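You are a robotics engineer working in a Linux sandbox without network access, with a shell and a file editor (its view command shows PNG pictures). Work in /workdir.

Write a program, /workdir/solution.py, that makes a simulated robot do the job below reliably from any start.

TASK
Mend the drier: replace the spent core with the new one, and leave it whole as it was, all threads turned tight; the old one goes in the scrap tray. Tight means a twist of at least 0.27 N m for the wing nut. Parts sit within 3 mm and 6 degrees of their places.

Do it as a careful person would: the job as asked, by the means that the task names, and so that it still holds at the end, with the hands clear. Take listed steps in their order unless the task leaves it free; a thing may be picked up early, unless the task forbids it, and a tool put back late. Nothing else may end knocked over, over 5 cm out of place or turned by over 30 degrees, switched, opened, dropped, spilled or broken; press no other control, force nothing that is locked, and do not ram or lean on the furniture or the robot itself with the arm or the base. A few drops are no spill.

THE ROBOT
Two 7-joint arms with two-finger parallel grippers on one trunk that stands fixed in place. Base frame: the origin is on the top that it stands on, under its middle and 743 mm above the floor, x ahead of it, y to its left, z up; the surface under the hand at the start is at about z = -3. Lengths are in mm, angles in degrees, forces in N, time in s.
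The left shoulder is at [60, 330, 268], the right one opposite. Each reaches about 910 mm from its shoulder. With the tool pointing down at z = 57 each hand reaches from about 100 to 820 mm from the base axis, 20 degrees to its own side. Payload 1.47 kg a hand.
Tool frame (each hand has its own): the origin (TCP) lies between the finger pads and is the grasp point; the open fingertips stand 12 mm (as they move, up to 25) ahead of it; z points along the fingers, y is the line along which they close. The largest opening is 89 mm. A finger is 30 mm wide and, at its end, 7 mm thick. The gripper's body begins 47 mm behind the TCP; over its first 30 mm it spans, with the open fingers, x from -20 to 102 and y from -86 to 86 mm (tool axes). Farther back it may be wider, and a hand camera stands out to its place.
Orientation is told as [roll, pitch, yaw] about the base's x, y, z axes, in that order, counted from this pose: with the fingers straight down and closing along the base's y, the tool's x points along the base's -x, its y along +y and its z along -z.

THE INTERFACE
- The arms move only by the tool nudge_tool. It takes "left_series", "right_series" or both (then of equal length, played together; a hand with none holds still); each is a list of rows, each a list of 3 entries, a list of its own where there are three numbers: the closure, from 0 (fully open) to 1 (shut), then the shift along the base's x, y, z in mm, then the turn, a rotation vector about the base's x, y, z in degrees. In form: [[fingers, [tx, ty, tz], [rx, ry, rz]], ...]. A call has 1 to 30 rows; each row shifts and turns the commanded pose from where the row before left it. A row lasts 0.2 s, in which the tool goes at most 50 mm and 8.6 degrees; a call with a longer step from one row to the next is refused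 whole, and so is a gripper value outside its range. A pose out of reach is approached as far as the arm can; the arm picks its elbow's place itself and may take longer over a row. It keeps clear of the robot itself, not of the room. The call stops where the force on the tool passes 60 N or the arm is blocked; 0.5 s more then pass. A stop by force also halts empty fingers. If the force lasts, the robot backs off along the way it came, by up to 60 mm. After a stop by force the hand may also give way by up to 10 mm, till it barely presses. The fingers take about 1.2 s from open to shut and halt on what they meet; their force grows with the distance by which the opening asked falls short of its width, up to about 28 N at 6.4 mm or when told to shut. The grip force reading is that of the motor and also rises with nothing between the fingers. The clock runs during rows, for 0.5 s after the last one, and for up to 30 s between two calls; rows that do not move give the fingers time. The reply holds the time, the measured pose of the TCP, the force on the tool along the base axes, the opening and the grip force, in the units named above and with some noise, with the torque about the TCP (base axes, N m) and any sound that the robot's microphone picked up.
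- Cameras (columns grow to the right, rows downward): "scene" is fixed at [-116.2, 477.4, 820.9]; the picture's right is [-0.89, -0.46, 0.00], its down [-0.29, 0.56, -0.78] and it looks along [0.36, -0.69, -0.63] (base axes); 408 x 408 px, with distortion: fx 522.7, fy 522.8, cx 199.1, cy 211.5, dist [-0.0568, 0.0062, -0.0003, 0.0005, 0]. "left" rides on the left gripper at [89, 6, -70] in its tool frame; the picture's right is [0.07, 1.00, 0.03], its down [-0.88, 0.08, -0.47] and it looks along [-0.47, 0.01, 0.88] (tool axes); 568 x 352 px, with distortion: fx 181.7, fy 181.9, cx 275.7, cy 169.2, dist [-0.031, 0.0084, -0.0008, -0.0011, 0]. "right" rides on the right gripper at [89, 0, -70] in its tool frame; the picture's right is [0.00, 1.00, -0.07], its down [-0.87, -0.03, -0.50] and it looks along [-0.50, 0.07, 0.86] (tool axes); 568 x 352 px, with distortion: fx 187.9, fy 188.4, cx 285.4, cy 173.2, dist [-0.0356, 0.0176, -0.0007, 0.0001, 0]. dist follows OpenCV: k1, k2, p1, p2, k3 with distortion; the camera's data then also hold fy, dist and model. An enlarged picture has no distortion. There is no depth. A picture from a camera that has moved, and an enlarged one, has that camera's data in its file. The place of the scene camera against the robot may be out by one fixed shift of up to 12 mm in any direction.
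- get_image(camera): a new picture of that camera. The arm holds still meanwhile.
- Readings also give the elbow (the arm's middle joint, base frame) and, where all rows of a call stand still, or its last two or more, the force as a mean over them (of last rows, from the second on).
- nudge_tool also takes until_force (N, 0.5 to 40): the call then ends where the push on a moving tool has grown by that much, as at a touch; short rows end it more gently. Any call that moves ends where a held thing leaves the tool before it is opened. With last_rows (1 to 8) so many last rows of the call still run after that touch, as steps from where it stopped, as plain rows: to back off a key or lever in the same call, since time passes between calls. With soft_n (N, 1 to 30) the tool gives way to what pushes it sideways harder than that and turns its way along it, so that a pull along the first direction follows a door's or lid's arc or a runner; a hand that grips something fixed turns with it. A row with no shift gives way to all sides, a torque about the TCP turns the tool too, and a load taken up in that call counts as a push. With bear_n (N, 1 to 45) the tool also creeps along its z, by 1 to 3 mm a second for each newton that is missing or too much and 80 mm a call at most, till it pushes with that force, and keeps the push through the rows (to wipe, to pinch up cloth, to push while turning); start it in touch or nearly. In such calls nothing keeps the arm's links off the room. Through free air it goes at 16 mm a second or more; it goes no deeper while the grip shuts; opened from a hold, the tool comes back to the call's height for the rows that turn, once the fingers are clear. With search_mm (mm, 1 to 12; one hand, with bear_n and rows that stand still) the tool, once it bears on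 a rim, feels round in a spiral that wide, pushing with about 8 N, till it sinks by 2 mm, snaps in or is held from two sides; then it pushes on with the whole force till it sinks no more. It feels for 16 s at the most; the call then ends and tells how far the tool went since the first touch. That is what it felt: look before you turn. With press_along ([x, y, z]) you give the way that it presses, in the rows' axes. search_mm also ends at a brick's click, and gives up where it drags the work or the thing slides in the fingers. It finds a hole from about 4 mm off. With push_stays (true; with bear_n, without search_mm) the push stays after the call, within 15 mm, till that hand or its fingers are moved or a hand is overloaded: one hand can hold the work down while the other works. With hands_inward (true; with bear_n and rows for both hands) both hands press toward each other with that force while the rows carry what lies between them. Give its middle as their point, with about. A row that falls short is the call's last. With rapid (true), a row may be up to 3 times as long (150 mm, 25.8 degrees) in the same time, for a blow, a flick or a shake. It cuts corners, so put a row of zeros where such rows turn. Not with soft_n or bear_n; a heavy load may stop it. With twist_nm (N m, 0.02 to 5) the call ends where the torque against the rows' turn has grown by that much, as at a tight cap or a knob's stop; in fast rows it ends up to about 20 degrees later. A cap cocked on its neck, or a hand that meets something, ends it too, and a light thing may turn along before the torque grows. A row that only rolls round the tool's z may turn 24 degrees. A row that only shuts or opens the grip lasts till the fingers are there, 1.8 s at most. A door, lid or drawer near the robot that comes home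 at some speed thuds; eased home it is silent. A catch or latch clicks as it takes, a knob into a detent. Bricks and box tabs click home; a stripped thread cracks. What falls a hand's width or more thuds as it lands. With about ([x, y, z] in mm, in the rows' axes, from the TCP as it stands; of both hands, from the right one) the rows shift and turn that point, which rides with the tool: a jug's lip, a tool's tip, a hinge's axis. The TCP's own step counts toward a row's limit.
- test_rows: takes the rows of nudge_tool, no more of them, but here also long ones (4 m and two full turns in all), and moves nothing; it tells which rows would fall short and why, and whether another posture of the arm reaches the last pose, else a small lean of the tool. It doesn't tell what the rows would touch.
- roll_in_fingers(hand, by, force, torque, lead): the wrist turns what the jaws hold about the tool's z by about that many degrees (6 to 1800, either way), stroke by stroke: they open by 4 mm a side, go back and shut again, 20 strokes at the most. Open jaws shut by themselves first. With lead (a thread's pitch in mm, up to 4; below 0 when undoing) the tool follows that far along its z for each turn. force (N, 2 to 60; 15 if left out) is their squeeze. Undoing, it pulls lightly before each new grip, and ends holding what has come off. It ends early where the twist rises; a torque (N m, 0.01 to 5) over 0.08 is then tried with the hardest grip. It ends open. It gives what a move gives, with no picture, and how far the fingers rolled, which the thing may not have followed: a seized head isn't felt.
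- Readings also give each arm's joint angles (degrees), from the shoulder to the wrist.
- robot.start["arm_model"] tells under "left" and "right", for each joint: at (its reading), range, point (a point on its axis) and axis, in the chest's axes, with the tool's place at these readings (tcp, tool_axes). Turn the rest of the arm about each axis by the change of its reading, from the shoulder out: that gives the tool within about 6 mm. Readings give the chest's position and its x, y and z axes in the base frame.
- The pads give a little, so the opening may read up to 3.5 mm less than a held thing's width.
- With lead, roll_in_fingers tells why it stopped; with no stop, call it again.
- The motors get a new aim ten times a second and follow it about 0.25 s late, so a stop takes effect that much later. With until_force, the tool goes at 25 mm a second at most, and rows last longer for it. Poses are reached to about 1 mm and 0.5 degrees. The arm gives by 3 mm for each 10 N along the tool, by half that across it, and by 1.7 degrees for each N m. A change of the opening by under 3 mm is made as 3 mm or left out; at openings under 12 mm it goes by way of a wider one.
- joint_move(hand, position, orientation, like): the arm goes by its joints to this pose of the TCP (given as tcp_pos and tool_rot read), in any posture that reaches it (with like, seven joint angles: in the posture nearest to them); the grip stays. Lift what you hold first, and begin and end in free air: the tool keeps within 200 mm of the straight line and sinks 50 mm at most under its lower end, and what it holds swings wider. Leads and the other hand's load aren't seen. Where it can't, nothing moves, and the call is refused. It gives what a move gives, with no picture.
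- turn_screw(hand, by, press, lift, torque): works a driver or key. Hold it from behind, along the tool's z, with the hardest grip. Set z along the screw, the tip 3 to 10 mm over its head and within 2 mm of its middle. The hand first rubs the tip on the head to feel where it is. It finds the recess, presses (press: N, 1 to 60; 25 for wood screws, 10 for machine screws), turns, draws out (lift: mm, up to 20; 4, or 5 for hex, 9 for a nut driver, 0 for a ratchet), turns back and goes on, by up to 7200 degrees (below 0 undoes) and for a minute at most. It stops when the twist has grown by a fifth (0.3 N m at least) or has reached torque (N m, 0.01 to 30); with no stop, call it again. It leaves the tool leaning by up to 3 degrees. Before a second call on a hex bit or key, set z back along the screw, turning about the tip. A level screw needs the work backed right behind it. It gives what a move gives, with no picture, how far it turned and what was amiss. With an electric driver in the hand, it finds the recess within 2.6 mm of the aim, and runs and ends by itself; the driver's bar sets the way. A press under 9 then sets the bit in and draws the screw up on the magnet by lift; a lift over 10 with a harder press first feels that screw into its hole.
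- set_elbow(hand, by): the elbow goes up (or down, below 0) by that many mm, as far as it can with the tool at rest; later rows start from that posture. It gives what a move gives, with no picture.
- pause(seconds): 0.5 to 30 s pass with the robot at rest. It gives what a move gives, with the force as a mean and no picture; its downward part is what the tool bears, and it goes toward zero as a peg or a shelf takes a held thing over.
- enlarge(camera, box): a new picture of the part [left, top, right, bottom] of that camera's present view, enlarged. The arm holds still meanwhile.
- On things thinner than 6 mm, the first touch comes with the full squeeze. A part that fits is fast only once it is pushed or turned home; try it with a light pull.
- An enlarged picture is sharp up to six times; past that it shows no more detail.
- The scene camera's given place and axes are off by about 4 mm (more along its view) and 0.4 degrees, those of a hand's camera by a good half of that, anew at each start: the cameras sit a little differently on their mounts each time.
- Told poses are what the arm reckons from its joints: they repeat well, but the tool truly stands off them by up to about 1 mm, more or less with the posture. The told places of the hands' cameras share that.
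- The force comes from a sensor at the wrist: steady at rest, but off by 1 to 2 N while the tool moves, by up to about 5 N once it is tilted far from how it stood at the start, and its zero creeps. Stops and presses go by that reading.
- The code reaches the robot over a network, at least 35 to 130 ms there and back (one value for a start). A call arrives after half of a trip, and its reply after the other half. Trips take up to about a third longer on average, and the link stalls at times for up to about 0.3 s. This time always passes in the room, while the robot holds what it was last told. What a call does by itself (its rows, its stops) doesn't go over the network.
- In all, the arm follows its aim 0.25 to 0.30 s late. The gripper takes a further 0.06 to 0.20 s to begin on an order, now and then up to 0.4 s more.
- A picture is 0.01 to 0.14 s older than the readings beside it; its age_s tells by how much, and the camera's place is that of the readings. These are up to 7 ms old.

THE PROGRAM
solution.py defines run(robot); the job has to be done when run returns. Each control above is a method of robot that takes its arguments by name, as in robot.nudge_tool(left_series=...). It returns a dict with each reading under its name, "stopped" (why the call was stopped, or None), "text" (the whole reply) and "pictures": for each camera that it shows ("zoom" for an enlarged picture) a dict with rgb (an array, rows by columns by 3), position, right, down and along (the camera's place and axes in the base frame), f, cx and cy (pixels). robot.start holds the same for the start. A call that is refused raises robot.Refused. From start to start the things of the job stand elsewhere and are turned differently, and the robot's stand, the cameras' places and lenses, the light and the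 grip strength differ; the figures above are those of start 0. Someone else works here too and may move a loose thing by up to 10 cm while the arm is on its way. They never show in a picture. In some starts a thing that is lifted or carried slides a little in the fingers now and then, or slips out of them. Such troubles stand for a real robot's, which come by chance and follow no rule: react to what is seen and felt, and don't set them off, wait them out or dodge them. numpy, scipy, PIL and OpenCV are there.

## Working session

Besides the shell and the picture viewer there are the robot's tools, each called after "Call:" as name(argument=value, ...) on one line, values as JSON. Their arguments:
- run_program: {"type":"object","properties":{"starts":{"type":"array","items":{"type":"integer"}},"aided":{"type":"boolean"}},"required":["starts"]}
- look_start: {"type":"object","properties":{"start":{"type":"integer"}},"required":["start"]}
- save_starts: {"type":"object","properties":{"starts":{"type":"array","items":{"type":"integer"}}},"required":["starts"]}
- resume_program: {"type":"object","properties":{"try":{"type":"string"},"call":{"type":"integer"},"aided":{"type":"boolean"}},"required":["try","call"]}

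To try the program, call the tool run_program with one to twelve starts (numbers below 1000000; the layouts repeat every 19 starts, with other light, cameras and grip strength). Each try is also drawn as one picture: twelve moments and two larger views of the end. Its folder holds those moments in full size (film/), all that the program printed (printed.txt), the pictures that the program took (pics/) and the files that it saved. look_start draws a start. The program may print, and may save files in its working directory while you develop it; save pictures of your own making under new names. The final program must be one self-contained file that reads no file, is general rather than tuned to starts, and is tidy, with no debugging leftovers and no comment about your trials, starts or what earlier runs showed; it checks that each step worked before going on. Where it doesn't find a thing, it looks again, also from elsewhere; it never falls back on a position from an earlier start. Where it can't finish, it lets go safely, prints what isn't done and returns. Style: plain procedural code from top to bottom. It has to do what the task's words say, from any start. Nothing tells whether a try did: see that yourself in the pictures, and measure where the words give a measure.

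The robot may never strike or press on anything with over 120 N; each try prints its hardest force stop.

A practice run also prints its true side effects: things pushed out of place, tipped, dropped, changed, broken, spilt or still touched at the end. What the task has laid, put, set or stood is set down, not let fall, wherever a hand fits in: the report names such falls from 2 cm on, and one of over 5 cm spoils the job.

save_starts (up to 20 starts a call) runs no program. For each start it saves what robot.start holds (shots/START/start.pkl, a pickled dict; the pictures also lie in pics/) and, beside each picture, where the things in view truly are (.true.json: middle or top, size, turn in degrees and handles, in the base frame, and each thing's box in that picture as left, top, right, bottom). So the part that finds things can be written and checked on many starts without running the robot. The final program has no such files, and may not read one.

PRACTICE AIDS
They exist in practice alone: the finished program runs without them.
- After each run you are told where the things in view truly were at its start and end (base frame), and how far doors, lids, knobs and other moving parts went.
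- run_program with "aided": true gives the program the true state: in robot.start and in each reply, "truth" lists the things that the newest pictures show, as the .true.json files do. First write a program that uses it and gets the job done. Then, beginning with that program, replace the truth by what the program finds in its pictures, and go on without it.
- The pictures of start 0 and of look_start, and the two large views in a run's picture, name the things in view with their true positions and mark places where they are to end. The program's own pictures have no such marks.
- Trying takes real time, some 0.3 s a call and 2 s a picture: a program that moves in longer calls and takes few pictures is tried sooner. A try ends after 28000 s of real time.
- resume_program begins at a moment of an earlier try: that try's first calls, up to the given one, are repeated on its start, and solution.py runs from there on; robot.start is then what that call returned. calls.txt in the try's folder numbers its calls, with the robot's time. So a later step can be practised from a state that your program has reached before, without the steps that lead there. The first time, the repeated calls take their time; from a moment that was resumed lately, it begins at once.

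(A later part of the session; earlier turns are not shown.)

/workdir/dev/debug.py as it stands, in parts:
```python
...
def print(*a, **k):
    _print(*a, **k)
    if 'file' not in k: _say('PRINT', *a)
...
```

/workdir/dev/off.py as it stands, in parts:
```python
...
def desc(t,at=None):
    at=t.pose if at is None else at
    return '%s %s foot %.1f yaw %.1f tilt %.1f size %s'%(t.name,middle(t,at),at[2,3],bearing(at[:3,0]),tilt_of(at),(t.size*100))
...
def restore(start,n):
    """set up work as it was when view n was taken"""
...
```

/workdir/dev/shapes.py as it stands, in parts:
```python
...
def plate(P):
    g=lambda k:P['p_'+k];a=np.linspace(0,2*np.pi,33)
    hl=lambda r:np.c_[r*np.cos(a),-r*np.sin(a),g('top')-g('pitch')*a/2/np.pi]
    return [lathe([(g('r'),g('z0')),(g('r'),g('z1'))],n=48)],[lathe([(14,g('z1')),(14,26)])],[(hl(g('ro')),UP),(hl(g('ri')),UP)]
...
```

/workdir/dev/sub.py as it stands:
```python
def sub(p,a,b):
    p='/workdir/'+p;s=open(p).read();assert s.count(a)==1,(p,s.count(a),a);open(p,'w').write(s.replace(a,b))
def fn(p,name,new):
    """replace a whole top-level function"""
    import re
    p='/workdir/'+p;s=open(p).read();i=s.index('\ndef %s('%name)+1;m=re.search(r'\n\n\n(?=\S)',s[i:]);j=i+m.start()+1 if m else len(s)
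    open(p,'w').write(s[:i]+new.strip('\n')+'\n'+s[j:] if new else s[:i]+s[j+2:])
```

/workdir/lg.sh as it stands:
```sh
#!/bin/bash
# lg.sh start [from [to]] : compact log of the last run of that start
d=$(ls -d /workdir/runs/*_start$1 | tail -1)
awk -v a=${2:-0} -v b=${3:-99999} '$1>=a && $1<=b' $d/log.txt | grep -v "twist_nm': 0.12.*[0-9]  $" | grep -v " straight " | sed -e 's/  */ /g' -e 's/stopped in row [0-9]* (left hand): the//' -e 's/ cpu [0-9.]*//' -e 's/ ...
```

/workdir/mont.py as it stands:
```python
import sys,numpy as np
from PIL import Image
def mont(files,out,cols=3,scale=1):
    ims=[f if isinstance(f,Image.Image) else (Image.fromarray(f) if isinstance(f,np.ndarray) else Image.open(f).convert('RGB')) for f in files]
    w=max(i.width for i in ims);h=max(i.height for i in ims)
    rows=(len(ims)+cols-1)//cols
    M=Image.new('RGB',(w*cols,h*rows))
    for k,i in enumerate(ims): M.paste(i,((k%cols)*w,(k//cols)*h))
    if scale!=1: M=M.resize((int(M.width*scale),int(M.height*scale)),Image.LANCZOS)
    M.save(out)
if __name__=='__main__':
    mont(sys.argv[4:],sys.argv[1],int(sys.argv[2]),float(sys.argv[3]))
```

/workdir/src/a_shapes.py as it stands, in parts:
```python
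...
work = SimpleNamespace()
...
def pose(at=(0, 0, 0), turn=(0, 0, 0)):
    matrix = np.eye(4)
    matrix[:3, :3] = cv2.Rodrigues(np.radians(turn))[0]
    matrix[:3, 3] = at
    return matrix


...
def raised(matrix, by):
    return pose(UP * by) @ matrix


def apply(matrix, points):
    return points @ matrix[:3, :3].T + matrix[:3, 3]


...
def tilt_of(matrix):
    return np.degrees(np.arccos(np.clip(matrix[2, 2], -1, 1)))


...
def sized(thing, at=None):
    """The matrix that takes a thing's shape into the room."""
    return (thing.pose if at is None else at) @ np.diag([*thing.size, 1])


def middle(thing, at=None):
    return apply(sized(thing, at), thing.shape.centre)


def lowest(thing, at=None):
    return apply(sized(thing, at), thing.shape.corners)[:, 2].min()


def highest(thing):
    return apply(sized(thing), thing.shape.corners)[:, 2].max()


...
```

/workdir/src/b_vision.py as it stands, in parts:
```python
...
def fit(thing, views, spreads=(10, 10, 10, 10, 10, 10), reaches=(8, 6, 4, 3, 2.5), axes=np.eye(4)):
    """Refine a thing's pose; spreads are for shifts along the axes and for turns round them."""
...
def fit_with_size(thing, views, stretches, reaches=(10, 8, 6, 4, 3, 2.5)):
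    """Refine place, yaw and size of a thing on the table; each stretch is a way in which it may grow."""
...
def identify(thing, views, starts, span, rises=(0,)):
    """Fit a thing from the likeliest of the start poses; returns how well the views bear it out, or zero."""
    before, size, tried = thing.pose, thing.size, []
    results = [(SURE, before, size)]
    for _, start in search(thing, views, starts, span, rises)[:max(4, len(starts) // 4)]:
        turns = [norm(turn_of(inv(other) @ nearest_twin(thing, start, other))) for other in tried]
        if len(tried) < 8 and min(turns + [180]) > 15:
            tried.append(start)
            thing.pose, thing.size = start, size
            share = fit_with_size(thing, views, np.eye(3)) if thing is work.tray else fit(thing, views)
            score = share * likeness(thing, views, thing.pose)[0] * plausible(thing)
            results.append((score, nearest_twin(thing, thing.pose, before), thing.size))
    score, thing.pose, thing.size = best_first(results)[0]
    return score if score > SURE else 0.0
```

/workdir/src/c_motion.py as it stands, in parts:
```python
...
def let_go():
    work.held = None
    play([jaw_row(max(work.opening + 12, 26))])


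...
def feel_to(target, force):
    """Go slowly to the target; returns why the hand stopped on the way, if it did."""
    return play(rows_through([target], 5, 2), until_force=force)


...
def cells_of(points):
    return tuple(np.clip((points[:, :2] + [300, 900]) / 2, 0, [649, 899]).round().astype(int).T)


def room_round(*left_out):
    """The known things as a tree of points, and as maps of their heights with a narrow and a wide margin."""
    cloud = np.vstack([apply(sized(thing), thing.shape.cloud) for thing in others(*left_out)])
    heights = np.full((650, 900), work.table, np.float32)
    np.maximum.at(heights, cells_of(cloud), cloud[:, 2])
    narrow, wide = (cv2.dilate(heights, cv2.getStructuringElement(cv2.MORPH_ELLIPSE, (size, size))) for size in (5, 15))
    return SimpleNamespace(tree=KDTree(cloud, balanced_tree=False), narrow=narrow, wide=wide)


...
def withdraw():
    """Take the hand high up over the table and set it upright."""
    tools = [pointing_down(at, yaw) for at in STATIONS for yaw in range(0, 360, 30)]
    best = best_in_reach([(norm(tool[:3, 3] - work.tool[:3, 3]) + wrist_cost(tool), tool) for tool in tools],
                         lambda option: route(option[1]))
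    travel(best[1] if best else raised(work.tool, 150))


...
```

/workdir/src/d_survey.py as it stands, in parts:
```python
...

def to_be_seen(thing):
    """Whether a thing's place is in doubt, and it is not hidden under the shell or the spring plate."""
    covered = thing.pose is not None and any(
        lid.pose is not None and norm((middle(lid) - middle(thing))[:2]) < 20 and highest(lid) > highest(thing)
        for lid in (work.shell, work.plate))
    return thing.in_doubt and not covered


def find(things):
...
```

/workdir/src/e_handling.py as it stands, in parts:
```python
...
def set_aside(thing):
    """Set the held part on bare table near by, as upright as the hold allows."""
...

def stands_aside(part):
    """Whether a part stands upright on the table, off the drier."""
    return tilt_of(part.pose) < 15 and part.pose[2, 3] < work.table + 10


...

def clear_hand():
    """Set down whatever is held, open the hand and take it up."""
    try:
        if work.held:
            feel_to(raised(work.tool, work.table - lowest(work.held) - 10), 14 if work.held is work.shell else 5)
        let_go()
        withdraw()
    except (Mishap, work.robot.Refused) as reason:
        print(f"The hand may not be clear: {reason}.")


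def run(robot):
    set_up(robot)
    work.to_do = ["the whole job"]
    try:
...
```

```bash
cd /workdir && W=210 ./lg.sh 318 380 720; echo; W=200 ./lg.sh 325 | grep -B6 -A3 PRINT | cut -c1-200 | head -60;  W=200 ./lg.sh 326 | grep -B6 -A3 PRINT | head -14
```

```text
 391.2 identify -> 0.29 spring plate [253.4 -97.3 126.3] foot 111.0 yaw 88.3 tilt 1.0 | true [254, -97, 128] foot 112.0 yaw -92.0 tilt 0 v39-40 q 0.82 l 0.35 c234
 394.9 still_there -> True spring plate [253.3 -97.4 126.3] foot 111.0 yaw 88.5 tilt 1.0 | true [254, -97, 128] foot 112.0 yaw -92.0 tilt 0 v42-42 q 0.78 l 0.32 c239
 399.4 pick -> None spring plate [253.3 -97.4 126.3] foot 111.0 yaw 88.5 tilt 1.0 | true [254, -97, 128] foot 112.0 yaw -92.0 tilt 0 v41-42 c242
 399.4 tool [253.3 -97.3 150.8] yaw 118 lean [-0.6 0.9] wrist 6 w 26.4
 406.5 identify -> 0.0 new core [99. -42.7 36.3] foot -4.8 yaw -0.9 tilt 0.9 | true [100, -42, 38] foot -3.0 yaw 151.0 tilt 0 v43-43 q 0.58 l 0.02 c245
 406.5 identify -> 0.0 shell [493.9 219.9 67.9] foot -4.6 yaw 100.2 tilt 0.2 | true [494, 221, 67] foot -3.0 yaw -80.0 tilt 0 v43-43 q 0.19 l 0.00 c245
 406.5 look_in_hand -> True spring plate [264.5 130.3 34.1] foot 18.8 yaw 100.1 tilt 0.6 | true [265, 130, 36] foot 19.0 yaw -81.0 tilt 1 v44-44 grip [-0.3 -0. 39.3] [0.5 0.1] q 0.70 l 0.20 c246
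 409.2 . {'until_force': 5} [265.1, 130.3, 39.2] 130.0 F [-0.1, 0.3, 0.4] Tz 0.0 w 26.4 the force on the tool changed by as much 
 409.2 lower_onto -> None spring plate [265. 130. 10.8] foot -4.5 yaw 100.0 tilt 0.0 | true [265, 130, 36] foot 19.0 yaw -81.0 tilt 1 v43-44 c247
 409.2 tool [265.1 130.3 39.2] yaw 130 lean [-0.1 0.2] wrist -11 w 26.4
 421.4 identify -> 0.22 spent core [252.9 -97.4 77.1] foot 36.0 yaw 88.4 tilt 0.7 | true [253, -97, 79] foot 38.0 yaw -92.0 tilt 0 v45-46 q 0.78 l 0.28 c256
 429.3 identify -> 0.33 spring plate [265. 130.1 14.8] foot -0.5 yaw 100.3 tilt 0.6 | true [265, 131, 17] foot 1.0 yaw -81.0 tilt 0 v48-49 q 0.72 l 0.46 c264
 436.2 still_there -> True spent core [252.8 -97.4 77.1] foot 36.0 yaw 88.7 tilt 0.7 | true [253, -97, 79] foot 38.0 yaw -92.0 tilt 0 v51-51 q 0.77 l 0.24 c269
 442.1 pick -> None spent core [252.8 -97.4 77.1] foot 36.0 yaw 88.7 tilt 0.7 | true [253, -97, 79] foot 38.0 yaw -92.0 tilt 0 v50-51 c273
 442.1 tool [253.1 -97.3 112.1] yaw 99 lean [-0.1 0.6] wrist -18 w 52.4
 449.6 look_in_hand -> True spent core [260.8 141.2 86. ] foot 44.8 yaw 99.8 tilt 0.3 | true [261, 142, 87] foot 46.0 yaw -81.0 tilt 0 v53-53 grip [0.3 -0.3 75.4] [0.2 0.4] q 0.69 l 0.25 c277
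 452.3 . {'until_force': 5} [259.7, 141.5, 107.1] 109.9 F [-0.7, 0.2, -1.7] Tz 0.01 w 52.4 the force on the tool changed by as much 
 452.3 PRINT Mishap: the spent core does not go into its place.
 457.2 look_in_hand -> True spent core [356. 295.4 58.4] foot 17.3 yaw 100.2 tilt 0.1 | true [356, 296, 59] foot 18.0 yaw -80.0 tilt 0 v54-54 grip [0.4 -0.3 75.2] [0.2 0.4] q 0.68 l 0.21 c281
 459.3 . {'until_force': 5} [356.0, 295.2, 70.9] 110.4 F [-0.5, 0.2, -2.2] Tz 0.0 w 52.4 the force on the tool changed by as much 
 459.3 lower_onto -> None spent core [355. 295. 36.5] foot -4.7 yaw 100.0 tilt 0.0 | true [356, 296, 59] foot 18.0 yaw -80.0 tilt 0 v54-54 c282
 459.3 tool [356. 295.2 70.9] yaw 110 lean [-0.2 0.2] wrist -41 w 52.4
 470.1 identify -> 0.3 shell [494. 219.7 68.3] foot -4.2 yaw 100.2 tilt 0.2 | true [494, 221, 67] foot -3.0 yaw -80.0 tilt 0 v55-56 q 0.85 l 0.35 c291
 480.3 identify -> 0.25 new core [99.2 -42.3 37.2] foot -4.0 yaw -1.3 tilt 0.1 | true [100, -42, 38] foot -3.0 yaw 151.0 tilt 0 v57-58 q 0.75 l 0.34 c299
 490.4 identify -> 0.22 spent core [356.5 295. 36. ] foot -5.1 yaw 100.0 tilt 0.2 | true [356, 295, 38] foot -3.0 yaw -80.0 tilt 0 v60-61 q 0.75 l 0.29 c308
 493.6 identify -> 0.0 shell [494. 219.7 68.3] foot -4.2 yaw 100.2 tilt 0.2 | true [494, 221, 67] foot -3.0 yaw -80.0 tilt 0 v62-62 q 0.12 l 0.01 c311
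 500.8 identify -> 0.31 spring plate [264.9 130.3 15. ] foot -0.4 yaw 99.9 tilt 0.6 | true [265, 131, 17] foot 1.0 yaw -81.0 tilt 0 v63-64 q 0.71 l 0.44 c318
 509.8 identify -> 0.34 wing nut [430.6 69.1 8.7] foot -3.8 yaw 60.1 tilt 0.3 | true [431, 70, 9] foot -3.0 yaw -120.0 tilt 0 v66-67 q 0.89 l 0.38 c326
 519.3 identify -> 0.36 wing nut [159.7 25.3 8.7] foot -3.8 yaw 60.5 tilt 0.4 | true [160, 26, 9] foot -3.0 yaw -120.0 tilt 0 v69-70 q 0.93 l 0.39 c335
 526.4 still_there -> True spent core [356.3 294.9 36. ] foot -5.1 yaw 100.4 tilt 0.2 | true [356, 295, 38] foot -3.0 yaw -80.0 tilt 0 v73-73 q 0.74 l 0.22 c342
 535.1 pick -> None spent core [356.3 294.9 36. ] foot -5.1 yaw 100.4 tilt 0.2 | true [356, 295, 38] foot -3.0 yaw -80.0 tilt 0 v71-73 c348
 535.1 tool [356.3 295.3 71.2] yaw 120 lean [0. 0.1] wrist -32 w 52.1
 539.8 look_in_hand -> True spent core [260.3 140.3 86.4] foot 45.2 yaw 99.8 tilt 0.2 | true [260, 141, 88] foot 46.0 yaw -81.0 tilt 0 v75-75 grip [0.9 0. 75.6] [0. 0.] q 0.67 l 0.20 c352
 542.1 . {'until_force': 5} [260.7, 140.4, 107.7] 119.9 F [-0.2, 0.1, -2.0] Tz 0.01 w 52.1 the force on the tool changed by as much 
 542.1 PRINT Mishap: the spent core does not go into its place.
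 546.6 look_in_hand -> True spent core [354.4 296.3 58.2] foot 17.0 yaw 99.9 tilt 0.2 | true [354, 297, 59] foot 18.0 yaw -81.0 tilt 0 v76-76 grip [0.7 0.1 75.3] [0.1 -0. ] q 0.68 l 0.18 c356
 548.8 . {'until_force': 5} [354.2, 296.9, 71.1] 119.8 F [-0.3, 0.1, -2.1] Tz 0.01 w 52.1 the force on the tool changed by as much 
 548.8 lower_onto -> None spent core [355. 295. 36.5] foot -4.7 yaw 100.0 tilt 0.0 | true [354, 297, 59] foot 18.0 yaw -81.0 tilt 0 v76-76 c357
 548.8 tool [354.2 296.9 71.1] yaw 120 lean [0.1 0.2] wrist -33 w 52.1
 560.8 identify -> 0.28 shell [494.2 219.9 68.1] foot -4.5 yaw 100.2 tilt 0.3 | true [494, 221, 67] foot -3.0 yaw -80.0 tilt 0 v77-78 q 0.85 l 0.33 c366
 571.7 identify -> 0.29 new core [99.1 -42.5 36.4] foot -4.7 yaw -1.5 tilt 1.0 | true [100, -42, 38] foot -3.0 yaw 151.0 tilt 0 v79-80 q 0.78 l 0.37 c374
 583.2 identify -> 0.23 spent core [355. 296.4 36.3] foot -4.9 yaw 100.2 tilt 0.4 | true [354, 297, 38] foot -3.0 yaw -81.0 tilt 0 v82-83 q 0.78 l 0.30 c384
 586.1 identify -> 0.0 new core [99.1 -42.5 36.4] foot -4.7 yaw -1.5 tilt 1.0 | true [100, -42, 38] foot -3.0 yaw 151.0 tilt 0 v84-84 q 0.70 l 0.01 c387
 592.4 identify -> 0.31 spring plate [264.9 130.2 15.1] foot -0.2 yaw 100.0 tilt 0.3 | true [265, 131, 17] foot 1.0 yaw -81.0 tilt 0 v85-86 q 0.69 l 0.45 c393
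 601.5 identify -> 0.36 wing nut [430.3 69.4 8.3] foot -4.2 yaw 60.1 tilt 0.3 | true [431, 70, 9] foot -3.0 yaw -120.0 tilt 0 v88-90 q 0.91 l 0.39 c403
 611.1 identify -> 0.35 wing nut [159.4 25.3 8.5] foot -4.1 yaw 60.4 tilt 0.2 | true [160, 26, 9] foot -3.0 yaw -120.0 tilt 0 v92-93 q 0.92 l 0.38 c412
 619.4 still_there -> True spent core [354.8 296.2 36.3] foot -4.9 yaw 99.8 tilt 0.4 | true [354, 297, 38] foot -3.0 yaw -81.0 tilt 0 v96-96 q 0.64 l 0.28 c419
 625.2 pick -> None spent core [354.8 296.2 36.3] foot -4.9 yaw 99.8 tilt 0.4 | true [354, 297, 38] foot -3.0 yaw -81.0 tilt 0 v94-96 c423
 625.2 tool [354.5 296. 71.3] yaw -110 lean [0.5 -0.3] wrist 86 w 50.8
 629.9 identify -> 0.0 shell [494.2 219.9 68.1] foot -4.5 yaw 100.2 tilt 0.3 | true [494, 221, 67] foot -3.0 yaw -80.0 tilt 0 v97-97 q 0.21 l 0.01 c426
 629.9 look_in_hand -> True spent core [259.8 140.1 86.1] foot 44.9 yaw 99.8 tilt 0.9 | true [260, 141, 87] foot 46.0 yaw -81.0 tilt 1 v98-98 grip [-0.6 0.1 75.9] [1. -0.] q 0.66 l 0.21 c427
 632.1 . {'until_force': 5} [260.2, 140.3, 107.4] -110.1 F [-0.2, 0.1, -1.7] Tz 0.01 w 50.8 the force on the tool changed by as much 
 632.1 PRINT Mishap: the spent core does not go into its place.
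 636.4 look_in_hand -> True spent core [354.6 295.6 58.6] foot 17.5 yaw 100.0 tilt 0.1 | true [354, 296, 60] foot 18.0 yaw -81.0 tilt 1 v99-99 grip [-0.9 0.2 75.5] [1.2 -0.1] q 0.65 l 0.18 c431
 638.6 . {'until_force': 5} [354.8, 294.2, 71.0] -110.1 F [-0.5, 0.3, -2.0] Tz 0.01 w 50.8 the force on the tool changed by as much 
 638.6 lower_onto -> None spent core [355. 295. 36.5] foot -4.7 yaw 100.0 tilt 0.0 | true [354, 296, 60] foot 18.0 yaw -81.0 tilt 1 v99-99 c432
 638.6 tool [354.8 294.2 71. ] yaw -110 lean [1.3 -0.2] wrist 86 w 50.8
 647.7 identify -> 0.28 shell [494. 219.9 68.1] foot -4.4 yaw 100.3 tilt 0.2 | true [494, 221, 67] foot -3.0 yaw -80.0 tilt 0 v100-101 q 0.86 l 0.33 c440
 657.2 identify -> 0.28 new core [99.2 -42.5 36.5] foot -4.7 yaw -1.7 tilt 0.1 | true [100, -42, 38] foot -3.0 yaw 151.0 tilt 0 v102-103 q 0.74 l 0.38 c448
 669.9 identify -> 0.23 spent core [355. 294.7 36.5] foot -4.6 yaw 100.1 tilt 0.2 | true [355, 295, 38] foot -3.0 yaw -80.0 tilt 0 v105-106 q 0.79 l 0.30 c458
 672.8 identify -> 0.0 new core [99.2 -42.5 36.5] foot -4.7 yaw -1.7 tilt 0.1 | true [100, -42, 38] foot -3.0 yaw 151.0 tilt 0 v107-107 q 0.63 l 0.03 c461
 678.9 identify -> 0.32 spring plate [264.8 130. 15.2] foot -0.1 yaw 99.9 tilt 0.2 | true [265, 131, 17] foot 1.0 yaw -81.0 tilt 0 v108-109 q 0.69 l 0.45 c467
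 686.9 identify -> 0.29 wing nut [430. 69.4 7.3] foot -5.3 yaw 60.1 tilt 0.3 | true [431, 70, 9] foot -3.0 yaw -120.0 tilt 0 v111-112 q 0.77 l 0.38 c475
 695.5 identify -> 0.34 wing nut [159.7 25.2 8.9] foot -3.7 yaw 60.4 tilt 0.3 | true [160, 26, 9] foot -3.0 yaw -120.0 tilt 0 v114-115 q 0.92 l 0.37 c483
 702.4 still_there -> True spent core [355.1 294.5 36.5] foot -4.6 yaw 100.4 tilt 0.2 | true [355, 295, 38] foot -3.0 yaw -80.0 tilt 0 v118-118 q 0.80 l 0.27 c490
 708.2 pick -> None spent core [355.1 294.5 36.5] foot -4.6 yaw 100.4 tilt 0.2 | true [355, 295, 38] foot -3.0 yaw -80.0 tilt 0 v116-118 c494
 708.2 tool [354.7 293.7 71.6] yaw 70 lean [0. -0.] wrist -91 w 50.8
 712.7 identify -> 0.0 new core [99.2 -42.5 36.5] foot -4.7 yaw -1.7 tilt 0.1 | true [100, -42, 38] foot -3.0 yaw 151.0 tilt 0 v119-119 q 0.61 l 0.03 c497
 712.7 look_in_hand -> True spent core [260.5 141.6 86.6] foot 45.5 yaw 100.4 tilt 0.6 | true [260, 142, 88] foot 47.0 yaw -80.0 tilt 0 v120-120 grip [-1.7 0.4 75.9] [0.7 -0.3] q 0.67 l 0.22 c498
 714.9 . {'until_force': 5} [260.6, 140.0, 107.8] 70.0 F [-0.4, 0.2, -1.8] Tz 0.01 w 50.8 the force on the tool changed by as much 
 714.9 PRINT Mishap: the spent core does not go into its place.
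 719.1 look_in_hand -> True spent core [354.6 295.5 58.4] foot 17.2 yaw 99.8 tilt 0.5 | true [354, 296, 59] foot 18.0 yaw -81.0 tilt 0 v121-121 grip [-2. 0.3 75.8] [0.9 -0.3] q 0.72 l 0.16 c502

 552.2 tool [267.5 -29. 182.5] yaw 174 lean [0.3 -0.3] wrist 53 w 23.1
 563.2 identify -> 0.24 shell [266.5 -28.2 110.9] foot 36.1 yaw 83.5 tilt 0.2 | true [266, -28, 109] foot 36.0 yaw -97.0 tilt 0 v70-71 q 0.84 l 0.29 c380
 568.6 still_there -> True wing nut [129.6 -65.4 6.5] foot -6.5 yaw 60.2 tilt 0.4 | true [130, -65, 6] foot -6.0 yaw -120.0 tilt 0 v72-72 q 0.91 l 0.29 c385
 575.2 pick -> None wing nut [129.6 -65.4 6.5] foot -6.5 yaw 60.2 tilt 0.4 | true [130, -65, 6] foot -6.0 yaw -120.0 tilt 0 v72-72 c391
 575.2 tool [130.1 -65. 33.1] yaw -120 lean [-0.1 0.3] wrist 148 w 5.2
 577.3 . {} [180.3, -73.9, 147.6] -106.7 F [0.0, -0.1, -0.2] Tz -0.01 w 0.0 the held thing left the tool; the comman 
 581.3 PRINT Mishap: the wing nut has slipped.
 590.1 identify -> 0.23 shell [266.4 -28.5 111.3] foot 36.5 yaw 83.5 tilt 0.3 | true [266, -28, 109] foot 36.0 yaw -97.0 tilt 0 v73-74 q 0.84 l 0.27 c402
 598.6 identify -> 0.21 scrap tray [356.5 221.9 16.3] foot -1.0 yaw 168.3 tilt 0.0 | true [356, 223, 11] foot -6.0 yaw -102.0 tilt 0 v75-76 q 0.67 l 0.31 c408
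 603.5 identify -> 0.27 spent core [357.4 221.2 39.4] foot -3.0 yaw 100.5 tilt 0.2 | true [357, 221, 40] foot -2.0 yaw -80.0 tilt 0 v77-78 q 0.75 l 0.36 c414
--
 700.6 put_nut_on -> None wing nut [415. -65. 2.5] foot 2.5 yaw 142.0 tilt 90.0 | true [415, -62, 22] foot 13.0 yaw -39.0 tilt 88 v90-92 c462
 712.7 identify -> 0.25 wing nut [414.4 -62.6 2.7] foot 3.0 yaw 141.2 tilt 91.4 | true [415, -62, 2] foot -6.0 yaw -39.0 tilt 90 v94-95 q 0.77 l 0.32 c473
 718.6 still_there -> True wing nut [415.1 -62.1 2.7] foot 3.0 yaw 141.8 tilt 91.4 | true [415, -62, 2] foot -6.0 yaw -39.0 tilt 90 v97-97 q 0.78 l 0.26 c478
 724.5 pick -> None wing nut [415.1 -62.1 2.7] foot 3.0 yaw 141.8 tilt 91.4 | true [415, -62, 2] foot -6.0 yaw -39.0 tilt 90 v96-97 c482
 724.5 tool [420.8 -55.7 22. ] yaw -128 lean [-19.5 15.2] wrist 55 w 41.6
 730.5 . {} [419.8, -50.2, 48.5] 130.9 F [0.8, -0.7, 0.0] Tz -0.12 w 6.1 the held thing left the tool; the comman 
 734.3 PRINT Mishap: the wing nut has slipped.
 747.8 identify -> 0.24 shell [266.3 -28.4 110.8] foot 36.0 yaw 83.4 tilt 0.1 | true [266, -28, 109] foot 36.0 yaw -97.0 tilt 0 v98-99 q 0.82 l 0.30 c496
 756.5 identify -> 0.37 scrap tray [356.3 222.2 10.5] foot -5.9 yaw 168.3 tilt 0.0 | true [356, 223, 11] foot -6.0 yaw -102.0 tilt 0 v100-101 q 0.90 l 0.41 c503
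 761.4 identify -> 0.24 spent core [356.8 220.9 39.6] foot -2.9 yaw 100.5 tilt 0.1 | true [357, 221, 40] foot -2.0 yaw -80.0 tilt 0 v102-103 q 0.75 l 0.32 c509
--
1322.0 identify -> 0.24 wing nut [273.2 32.8 167.4] foot 154.5 yaw -74.0 tilt 0.4 | true [273, 33, 167] foot 154.0 yaw 106.0 tilt 0 v144-145 q 0.79 l 0.30 c909
1328.7 straddle -> (180, np.float64(37.81600689397948)) wing nut [259.1 -89.8 166.1] foot 153.2 yaw 99.8 tilt 0.0 | true [259, -89, 166] foot 153.0 yaw -80.0 tilt 0 c914
1331.4 turn_tight -> True c916
1331.4 twists 99:0.52 98:0.73
1332.6 tighten_nut -> None wing nut [259.1 -89.8 166.1] foot 153.2 yaw 99.0 tilt 0.0 | true [259, -89, 166] foot 153.0 yaw -80.0 tilt 0 c917
1339.2 identify -> 0.3 wing nut [258.9 -89.9 166.8] foot 153.8 yaw 99.6 tilt 0.3 | true [259, -89, 166] foot 153.0 yaw -80.0 tilt 0 v146-147 q 0.90 l 0.34 c924
1339.2 PRINT The drier is mended.
1342.4 END real 1773 pictures 148
 546.5 look_in_hand -> True shell [347.1 -79.4 242.9] foot 170.4 yaw 96.9 tilt 0.2 | true [348, -79, 240] foot 169.0 yaw -83.0 tilt 0 v69-69 grip [0.7 -0.6 141.9] [0. 0.3] q 0.80 l 0.22 c364
 554.1 look_in_hand -> True shell [345. -79.7 141. ] foot 68.4 yaw 96.9 tilt 0.3 | true [346, -79, 139] foot 68.0 yaw -83.0 tilt 0 v70-70 grip [1. -0.6 141.9] [-0.1 0.2] q 0.78 l 0.22 c369
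 559.1 lower_onto -> None shell [345.5 -80.5 112.1] foot 39.6 yaw 96.7 tilt 0.0 | true [346, -79, 139] foot 68.0 yaw -83.0 tilt 0 v69-70 c373
 559.1 tool [345.7 -81.3 181.1] yaw -173 lean [-0.3 -0.1] wrist 62 w 22.8
 567.6 identify -> 0.28 shell [345.8 -81.6 112.7] foot 40.2 yaw 96.8 tilt 0.2 | true [347, -81, 110] foot 39.0 yaw -83.0 tilt 0 v71-72 q 0.86 l 0.32 c381
 572.7 still_there -> True wing nut [205.3 -124.6 11.6] foot -0.9 yaw -119.6 tilt 1.0 | true [207, -124, 10] foot -2.0 yaw 60.0 tilt 0 v73-73 q 0.89 l 0.33 c386
 580.5 PRINT Mishap: the fingers have missed the wing nut.
 585.3 MOVED wing nut [[296.0, 101.0, 10.0], [207.0, -124.0, 10.0]] [179.0, -216.0, 10.0] 54.0 0
 588.6 identify -> 0.29 shell [345.8 -81.6 112.8] foot 40.2 yaw 96.8 tilt 0.2 | true [347, -81, 110] foot 39.0 yaw -83.0 tilt 0 v74-75 q 0.87 l 0.33 c400
 598.1 identify -> 0.26 scrap tray [430.1 182.4 15.6] foot -0.1 yaw 16.1 tilt 0.0 | true [431, 183, 15] foot -2.0 yaw -74.0 tilt 0 v76-77 q 0.78 l 0.33 c408
--
1104.5 identify -> 0.36 wing nut [338.8 -20.9 166.6] foot 154.1 yaw -11.2 tilt 0.4 | true [340, -21, 166] foot 153.0 yaw 169.0 tilt 0 v115-116 q 0.94 l 0.38 c715
1109.3 straddle -> (180, np.float64(88.59736317366031)) wing nut [352.4 -139.8 166.7] foot 154.1 yaw -14.4 tilt 0.0 | true [354, -140, 166] foot 153.0 yaw -15.0 tilt 0 c719
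1111.9 turn_tight -> True c721
```

View /workdir/runs/023_start318/film.png

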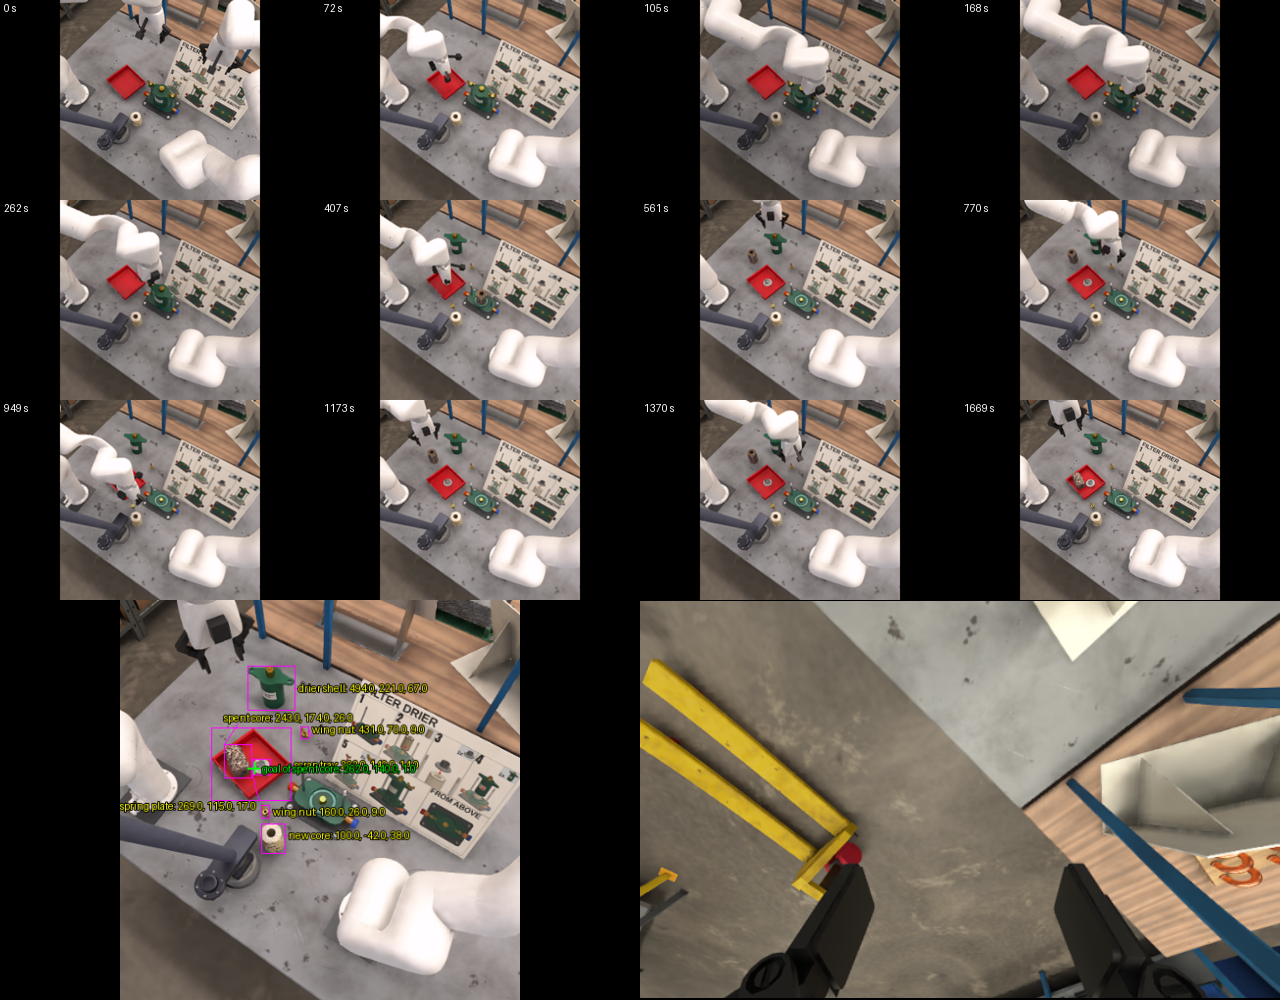

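```bash
cd /workdir && grep -h "scrap tray" runs/023_start318/log.txt | head -5 | cut -c1-200; cat > /tmp/t.py <<'E'
exec(open('/workdir/dev/off.py').read())
for s in range(316,328):
    n=len(glob.glob('runs/023_start%d/v*.pkl'%s))
    for k in 43,n-1:
        restore('023_start%d'%s,k);print(s,k,'table %.1f'%work.table,desc(work.tray))
E
python3 /tmp/t.py; W=200 ./lg.sh 318 1600 1700 | tail -8
```

```text
  24.0   find_on_table -> 0.69 scrap tray [259.7 133.3  11.5] foot -5.4 yaw 164.1 tilt 0.0 | true [262, 138, 14] foot -3.0 yaw -106.0 tilt 0 v0-11   c28 cpu 5.0
  71.5  identify -> 0.28 scrap tray [260.4 140.9   5.9] foot -10.3 yaw 164.2 tilt 0.0 | true [262, 138, 14] foot -3.0 yaw -106.0 tilt 0 v16-17  q 0.72 l 0.39 c42 cpu 0.3
1664.4  PRINT Stopped: the job does not get on. Not done: put the spent core in the scrap tray; put the new core in its place; put the spring plate in its place; put the shell in its place; put a wing
316 43 table -4.5 scrap tray [446.5 301.3  12.1] foot -5.3 yaw 26.9 tilt 0.0 size [ 91.9 108.7  99.7]
316 98 table -4.5 scrap tray [446.3 299.8   9.6] foot -8.4 yaw 26.8 tilt 0.0 size [ 93.2 107.3 102.8]
317 43 table -9.0 scrap tray [443.8 174.4   8.1] foot -7.9 yaw 169.8 tilt 0.0 size [ 89.2 108.2  91.1]
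317 96 table -9.0 scrap tray [443.9 173.9   9.6] foot -6.1 yaw 169.7 tilt 0.0 size [ 89.  108.5  89.3]
318 43 table -4.5 scrap tray [260.4 140.9   5.9] foot -10.3 yaw 164.2 tilt 0.0 size [102.7 113.9  92.8]
318 362 table -4.5 scrap tray [260.4 140.9   5.9] foot -10.3 yaw 164.2 tilt 0.0 size [102.7 113.9  92.8]
319 43 table -2.6 scrap tray [420.7 129.7  14.7] foot -1.7 yaw 80.5 tilt 0.0 size [99.3 93.4 93.6]
319 98 table -2.6 scrap tray [419.4 122.2  14.6] foot -1.4 yaw 80.5 tilt 0.0 size [99.  93.8 91.5]
320 43 table -8.3 scrap tray [334.7 188.9  11.1] foot -5.8 yaw -4.4 tilt 0.0 size [ 88.2 109.9  96.1]
320 98 table -8.3 scrap tray [335.8 184.2  10.9] foot -5.0 yaw -4.5 tilt 0.0 size [ 88.9 111.9  91.1]
321 43 table -4.6 scrap tray [369.5 109.6  15.7] foot -1.5 yaw 31.2 tilt 0.0 size [91.1 99.8 98.8]
321 101 table -4.6 scrap tray [369.2 104.9  13. ] foot -4.5 yaw 31.2 tilt 0.0 size [ 90.5  99.9 100.1]
322 43 table -9.6 scrap tray [222.5 170.2   6.4] foot -9.1 yaw 166.4 tilt 0.0 size [ 90.7 108.1  88.7]
322 128 table -9.6 scrap tray [223.1 169.9   7.2] foot -8.7 yaw 166.4 tilt 0.0 size [ 90.3 108.4  91.3]
323 43 table -3.3 scrap tray [347.5 159.6  12.8] foot -3.3 yaw 96.7 tilt 0.0 size [107.7  94.1  92.4]
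323 98 table -3.3 scrap tray [347.8 159.6  12.4] foot -4.1 yaw 96.8 tilt 0.0 size [107.6  94.1  94.5]
324 43 table -3.1 scrap tray [312.4  82.1  15.7] foot -0.3 yaw 88.2 tilt 0.0 size [ 93.7 100.8  91.4]
324 100 table -3.1 scrap tray [312.5  82.8  15.3] foot -1.0 yaw 88.1 tilt 0.0 size [ 94.1 100.8  93. ]
325 43 table -6.4 scrap tray [356.1 222.1  10.6] foot -6.0 yaw 168.3 tilt 0.0 size [ 95.5 106.6  94.7]
325 147 table -6.4 scrap tray [356.1 222.2  10.5] foot -5.9 yaw 168.3 tilt 0.0 size [ 95.8 106.7  93.5]
326 43 table -1.6 scrap tray [430.3 182.4  14.9] foot -1.1 yaw 16.0 tilt 0.0 size [ 87.2 108.6  91.8]
326 118 table -1.6 scrap tray [429.5 182.6  11.2] foot -4.2 yaw 16.1 tilt 0.0 size [ 89.  108.5  88. ]
327 43 table -10.1 scrap tray [226.9 130.6   8.7] foot -9.0 yaw 50.4 tilt 0.0 size [ 95.  106.9 100.9]
327 101 table -10.1 scrap tray [226.8 130.9   8.5] foot -9.2 yaw 50.5 tilt 0.0 size [ 95.  107.1 101. ]
1657.0 tool [354.2 294.5 72.3] yaw -119 lean [0.2 -0.1] wrist 78 w 52.1
1662.0 identify -> 0.0 shell [494.1 219.9 68.4] foot -4.1 yaw 100.2 tilt 0.2 | true [494, 221, 67] foot -3.0 yaw -80.0 tilt 0 v361-361 q 0.25 l 0.00 c1292
1662.0 look_in_hand -> True spent core [260.2 140.8 86.3] foot 45.1 yaw 100.2 tilt 0.6 | true [260, 141, 88] foot 46.0 yaw -83.0 tilt 0 v362-362 grip [0.3 0.1 76.7] [0.4 -0. ] q 0.69 l 0.22 c1293
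1664.4 . {'until_force': 5} [259.7, 140.5, 108.4] -119.7 F [-0.5, -0.6, -1.6] Tz 0.01 w 52.1 the force on the tool changed by as much 
1664.4 PRINT Mishap: the spent core does not go into its place.
1664.4 PRINT Stopped: the job does not get on. Not done: put the spent core in the scrap tray; put the new core in its place; put the spring plate in its place; put the shell in its place; put a wing 
1665.4 . {'until_force': 5} [260.2, 140.0, 108.4] -119.7 F [-0.3, -0.3, -1.6] Tz 0.0 w 52.1 the force on the tool changed by as much 
1668.9 END real 1966 pictures 363
```

```bash
cd /workdir && cat > /tmp/p.py <<'E'
import sys;sys.path.insert(0,'dev')
from sub import *
sub('src/c_motion.py',"np.maximum.at(heights, cells_of(cloud), cloud[:, 2])","np.maximum.at(heights, cells_of(cloud), np.maximum(cloud[:, 2], work.table + 1))")
sub('src/b_vision.py','''            thing.pose, thing.size = start, size
            share = fit_with_size(thing, views, np.eye(3)) if thing is work.tray else fit(thing, views)
''','''            thing.pose, thing.size = start, size
            if thing is work.tray:
                thing.pose = raised(start, work.table - lowest(thing))
            share = fit_with_size(thing, views, np.eye(3)) if thing is work.tray else fit(thing, views)
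''')
fn('src/d_survey.py','to_be_seen','''
def to_be_seen(thing):
    """Whether a thing's place is in doubt, and it is not hidden under the shell or the spring plate."""
    covered = thing.pose is not None and thing is not work.tray and any(
        lid.pose is not None and norm((middle(lid) - middle(thing))[:2]) < 20 and highest(lid) > highest(thing)
        for lid in (work.shell, work.plate))
    return thing.in_doubt and not covered
''')
fn('src/e_handling.py','in_tray','')
fn('src/e_handling.py','stands_aside','''
def in_tray(part):
    return abs(apply(inv(sized(work.tray)), middle(part))[:2]).max() < 66 and middle(part)[2] < work.table + 52


def stands_aside(part):
    """Whether a part stands upright on the table, off the drier and the tray."""
    return tilt_of(part.pose) < 15 and part.pose[2, 3] < work.table + 10 and not in_tray(part)
''')
fn('src/e_handling.py','clear_hand','''
def clear_hand():
    """Set down whatever is held, open the hand and take it up."""
    with suppress(Mishap, work.robot.Refused):
        if work.held:
            set_aside(work.held)
    try:
        if work.held:
            feel_to(raised(work.tool, work.table - lowest(work.held) - 10), 14 if work.held is work.shell else 5)
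        let_go()
        withdraw()
    except (Mishap, work.robot.Refused) as reason:
        print(f"The hand may not be clear: {reason}.")
''')
E
python3 /tmp/p.py; grep -n -B3 -A8 "def in_tray" src/e_handling.py; grep -h "PRINT\|MOVED" runs/023_start3{16,17,19,20,21,22,23,24,25,26,27}/log.txt | cut -c1-150; W=200 ./lg.sh 325 604 1000 | grep -v "identify -> 0.[1-9]" | cut -c1-190
```

```text
392-    return norm(offset[:2]) < 2.5 and -3 < offset[2] < 13 and tilt_of(nut.pose) < 10
393-
394-
395:def in_tray(part):
396-    return abs(apply(inv(sized(work.tray)), middle(part))[:2]).max() < 66 and middle(part)[2] < work.table + 52
397-
398-
399-def stands_aside(part):
400-    """Whether a part stands upright on the table, off the drier and the tray."""
401-    return tilt_of(part.pose) < 15 and part.pose[2, 3] < work.table + 10 and not in_tray(part)
402-
403-
 949.8  PRINT The drier is mended.
 975.8  PRINT The drier is mended.
 948.5  PRINT The drier is mended.
 917.8  PRINT The drier is mended.
1016.5  PRINT The drier is mended.
 499.4   MOVED spring plate [[175.0, 9.0, 6.0]] [223.0, 9.0, 9.0] -97.0 28
 501.1    MOVED spring plate [[223.0, 9.0, 9.0]] [254.0, 9.0, 6.0] -98.0 0
 501.1  PRINT Mishap: the spring plate is not where it was.
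1044.9  PRINT The drier is mended.
 966.5  PRINT The drier is mended.
1040.2  PRINT The drier is mended.
 581.3  PRINT Mishap: the wing nut has slipped.
 734.3  PRINT Mishap: the wing nut has slipped.
1339.2  PRINT The drier is mended.
 580.5  PRINT Mishap: the fingers have missed the wing nut.
 585.3  MOVED wing nut [[296.0, 101.0, 10.0], [207.0, -124.0, 10.0]] [179.0, -216.0, 10.0] 54.0 0
1122.2  PRINT The drier is mended.
 904.7  PRINT The drier is mended.
 606.4 identify -> 0.0 scrap tray [356.5 221.9 16.3] foot -1.0 yaw 168.3 tilt 0.0 | true [356, 223, 11] foot -6.0 yaw -102.0 tilt 0 v79-79 q 0.38 l 0.00 c417
 666.6 hunt -> True wing nut [182. -92.2 2.3] foot 2.6 yaw 106.2 tilt 91.3 | true [182, -92, 2] foot -7.0 yaw -74.0 tilt 90 v82-89 c445
 679.5 still_there -> True wing nut [181.9 -92.4 2.3] foot 2.6 yaw 106.1 tilt 91.3 | true [182, -92, 2] foot -7.0 yaw -74.0 tilt 90 v90-90 q 0.71 l 0.24 c450
 686.8 pick -> None wing nut [181.9 -92.4 2.3] foot 2.6 yaw 106.1 tilt 91.3 | true [182, -92, 2] foot -7.0 yaw -74.0 tilt 90 v90-90 c456
 686.8 tool [185. -93.8 22. ] yaw 16 lean [4.1 -14.6] wrist -59 w 41.6
 697.1 look_in_hand -> True wing nut [414.3 -63.1 23. ] foot 22.9 yaw 141.5 tilt 89.5 | true [415, -62, 22] foot 13.0 yaw -39.0 tilt 88 v92-92 grip [20.8 0.1 13.7] [-55.1 -0.1] q 0.60 l 0.21
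 699.4 . {'until_force': 5} [416.3, -60.4, 21.5] 51.6 F [-0.1, -0.5, -0.2] Tz 0.01 w 41.6 the force on the tool changed by as much 
 699.4 lower_onto -> None wing nut [415. -65. 2.5] foot 2.5 yaw 142.0 tilt 90.0 | true [415, -62, 22] foot 13.0 yaw -39.0 tilt 88 v91-92 c461
 699.4 tool [416.3 -60.4 21.5] yaw 52 lean [13. -9.9] wrist -61 w 41.6
 700.6 put_nut_on -> None wing nut [415. -65. 2.5] foot 2.5 yaw 142.0 tilt 90.0 | true [415, -62, 22] foot 13.0 yaw -39.0 tilt 88 v90-92 c462
 718.6 still_there -> True wing nut [415.1 -62.1 2.7] foot 3.0 yaw 141.8 tilt 91.4 | true [415, -62, 2] foot -6.0 yaw -39.0 tilt 90 v97-97 q 0.78 l 0.26 c478
 724.5 pick -> None wing nut [415.1 -62.1 2.7] foot 3.0 yaw 141.8 tilt 91.4 | true [415, -62, 2] foot -6.0 yaw -39.0 tilt 90 v96-97 c482
 724.5 tool [420.8 -55.7 22. ] yaw -128 lean [-19.5 15.2] wrist 55 w 41.6
 730.5 . {} [419.8, -50.2, 48.5] 130.9 F [0.8, -0.7, 0.0] Tz -0.12 w 6.1 the held thing left the tool; the comman 
 734.3 PRINT Mishap: the wing nut has slipped.
 764.3 identify -> 0.0 scrap tray [356.3 222.2 10.5] foot -5.9 yaw 168.3 tilt 0.0 | true [356, 223, 11] foot -6.0 yaw -102.0 tilt 0 v104-104 q 0.20 l 0.00 c512
 824.0 hunt -> True wing nut [400.4 -101.1 2.4] foot 2.6 yaw 64.6 tilt 90.8 | true [400, -101, 2] foot -6.0 yaw -115.0 tilt 90 v107-114 c539
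 828.2 still_there -> True wing nut [400.5 -101.4 2.4] foot 2.5 yaw 65.2 tilt 90.8 | true [400, -101, 2] foot -6.0 yaw -115.0 tilt 90 v115-115 q 0.82 l 0.26 c543
 832.8 elbow [220.0, 125.0, 412.9] [53.9, 50.8, -9.5, 75.5, 16.7, 78.3, 14.5]
 835.6 pick -> None wing nut [400.5 -101.4 2.4] foot 2.5 yaw 65.2 tilt 90.8 | true [400, -101, 2] foot -6.0 yaw -115.0 tilt 90 v115-115 c549
 835.6 tool [409. -105. 21.9] yaw 155 lean [10.6 23. ] wrist 15 w 41.2
 842.1 look_in_hand -> True wing nut [414.2 -65.2 28.6] foot 15.6 yaw -19.7 tilt 2.5 | true [414, -65, 28] foot 15.0 yaw 160.0 tilt 3 v117-117 grip [-12.4 0.1 27.7] [51.6 -0.1] q 0.88 l 0.32
 844.3 . {'until_force': 5} [421.0, -46.9, 18.3] 70.4 F [0.4, 0.0, 0.7] Tz -0.08 w 41.2 the force on the tool changed by as much 
 844.3 lower_onto -> None wing nut [415. -65. 7.1] foot -5.8 yaw -20.0 tilt 4.0 | true [414, -65, 28] foot 15.0 yaw 160.0 tilt 3 v116-117 c554
 844.3 tool [421. -46.9 18.3] yaw 70 lean [-58.2 20.6] wrist -150 w 41.2
 845.5 put_nut_on -> None wing nut [415. -65. 7.1] foot -5.8 yaw -20.0 tilt 4.0 | true [414, -65, 28] foot 15.0 yaw 160.0 tilt 3 v115-117 c555
 866.3 still_there -> True wing nut [414.3 -65.7 6.9] foot -6.1 yaw -19.5 tilt 0.2 | true [414, -65, 6] foot -6.0 yaw 160.0 tilt 0 v122-122 q 0.87 l 0.30 c572
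 870.8 pick -> None wing nut [414.3 -65.7 6.9] foot -6.1 yaw -19.5 tilt 0.2 | true [414, -65, 6] foot -6.0 yaw 160.0 tilt 0 v121-122 c575
 870.8 tool [414.6 -65.6 34.2] yaw 160 lean [-0.3 -0.1] wrist 29 w 5.2
 875.7 look_in_hand -> True wing nut [258.8 -89.5 186.5] foot 173.6 yaw 103.5 tilt 0.1 | true [259, -88, 187] foot 174.0 yaw -77.0 tilt 0 v123-123 grip [-0.5 -0.1 41. ] [-0.1 0.2] q 0.74 l 0
 878.2 . {'until_force': 5} [259.0, -89.7, 202.1] -76.7 F [0.3, -0.5, -1.2] Tz -0.01 w 5.2 the force on the tool changed by as much 
 878.2 lower_onto -> None wing nut [259.3 -89.7 175.9] foot 163.0 yaw 103.5 tilt 0.0 | true [259, -88, 187] foot 174.0 yaw -77.0 tilt 0 v123-123 c580
 878.2 tool [259. -89.7 202.1] yaw -77 lean [-0.3 -0.3] wrist 168 w 5.2
 890.3 put_nut_on -> None wing nut [259. -89.2 177.8] foot 164.9 yaw 135.9 tilt 0.1 | true [259, -88, 187] foot 174.0 yaw -77.0 tilt 0 v121-123 c584
 903.4 straddle -> (180, np.float64(75.83649932964224)) wing nut [259.2 -89.7 174.4] foot 161.5 yaw 135.8 tilt 0.0 | true [259, -89, 174] foot 161.0 yaw -44.0 tilt 0 c595
```

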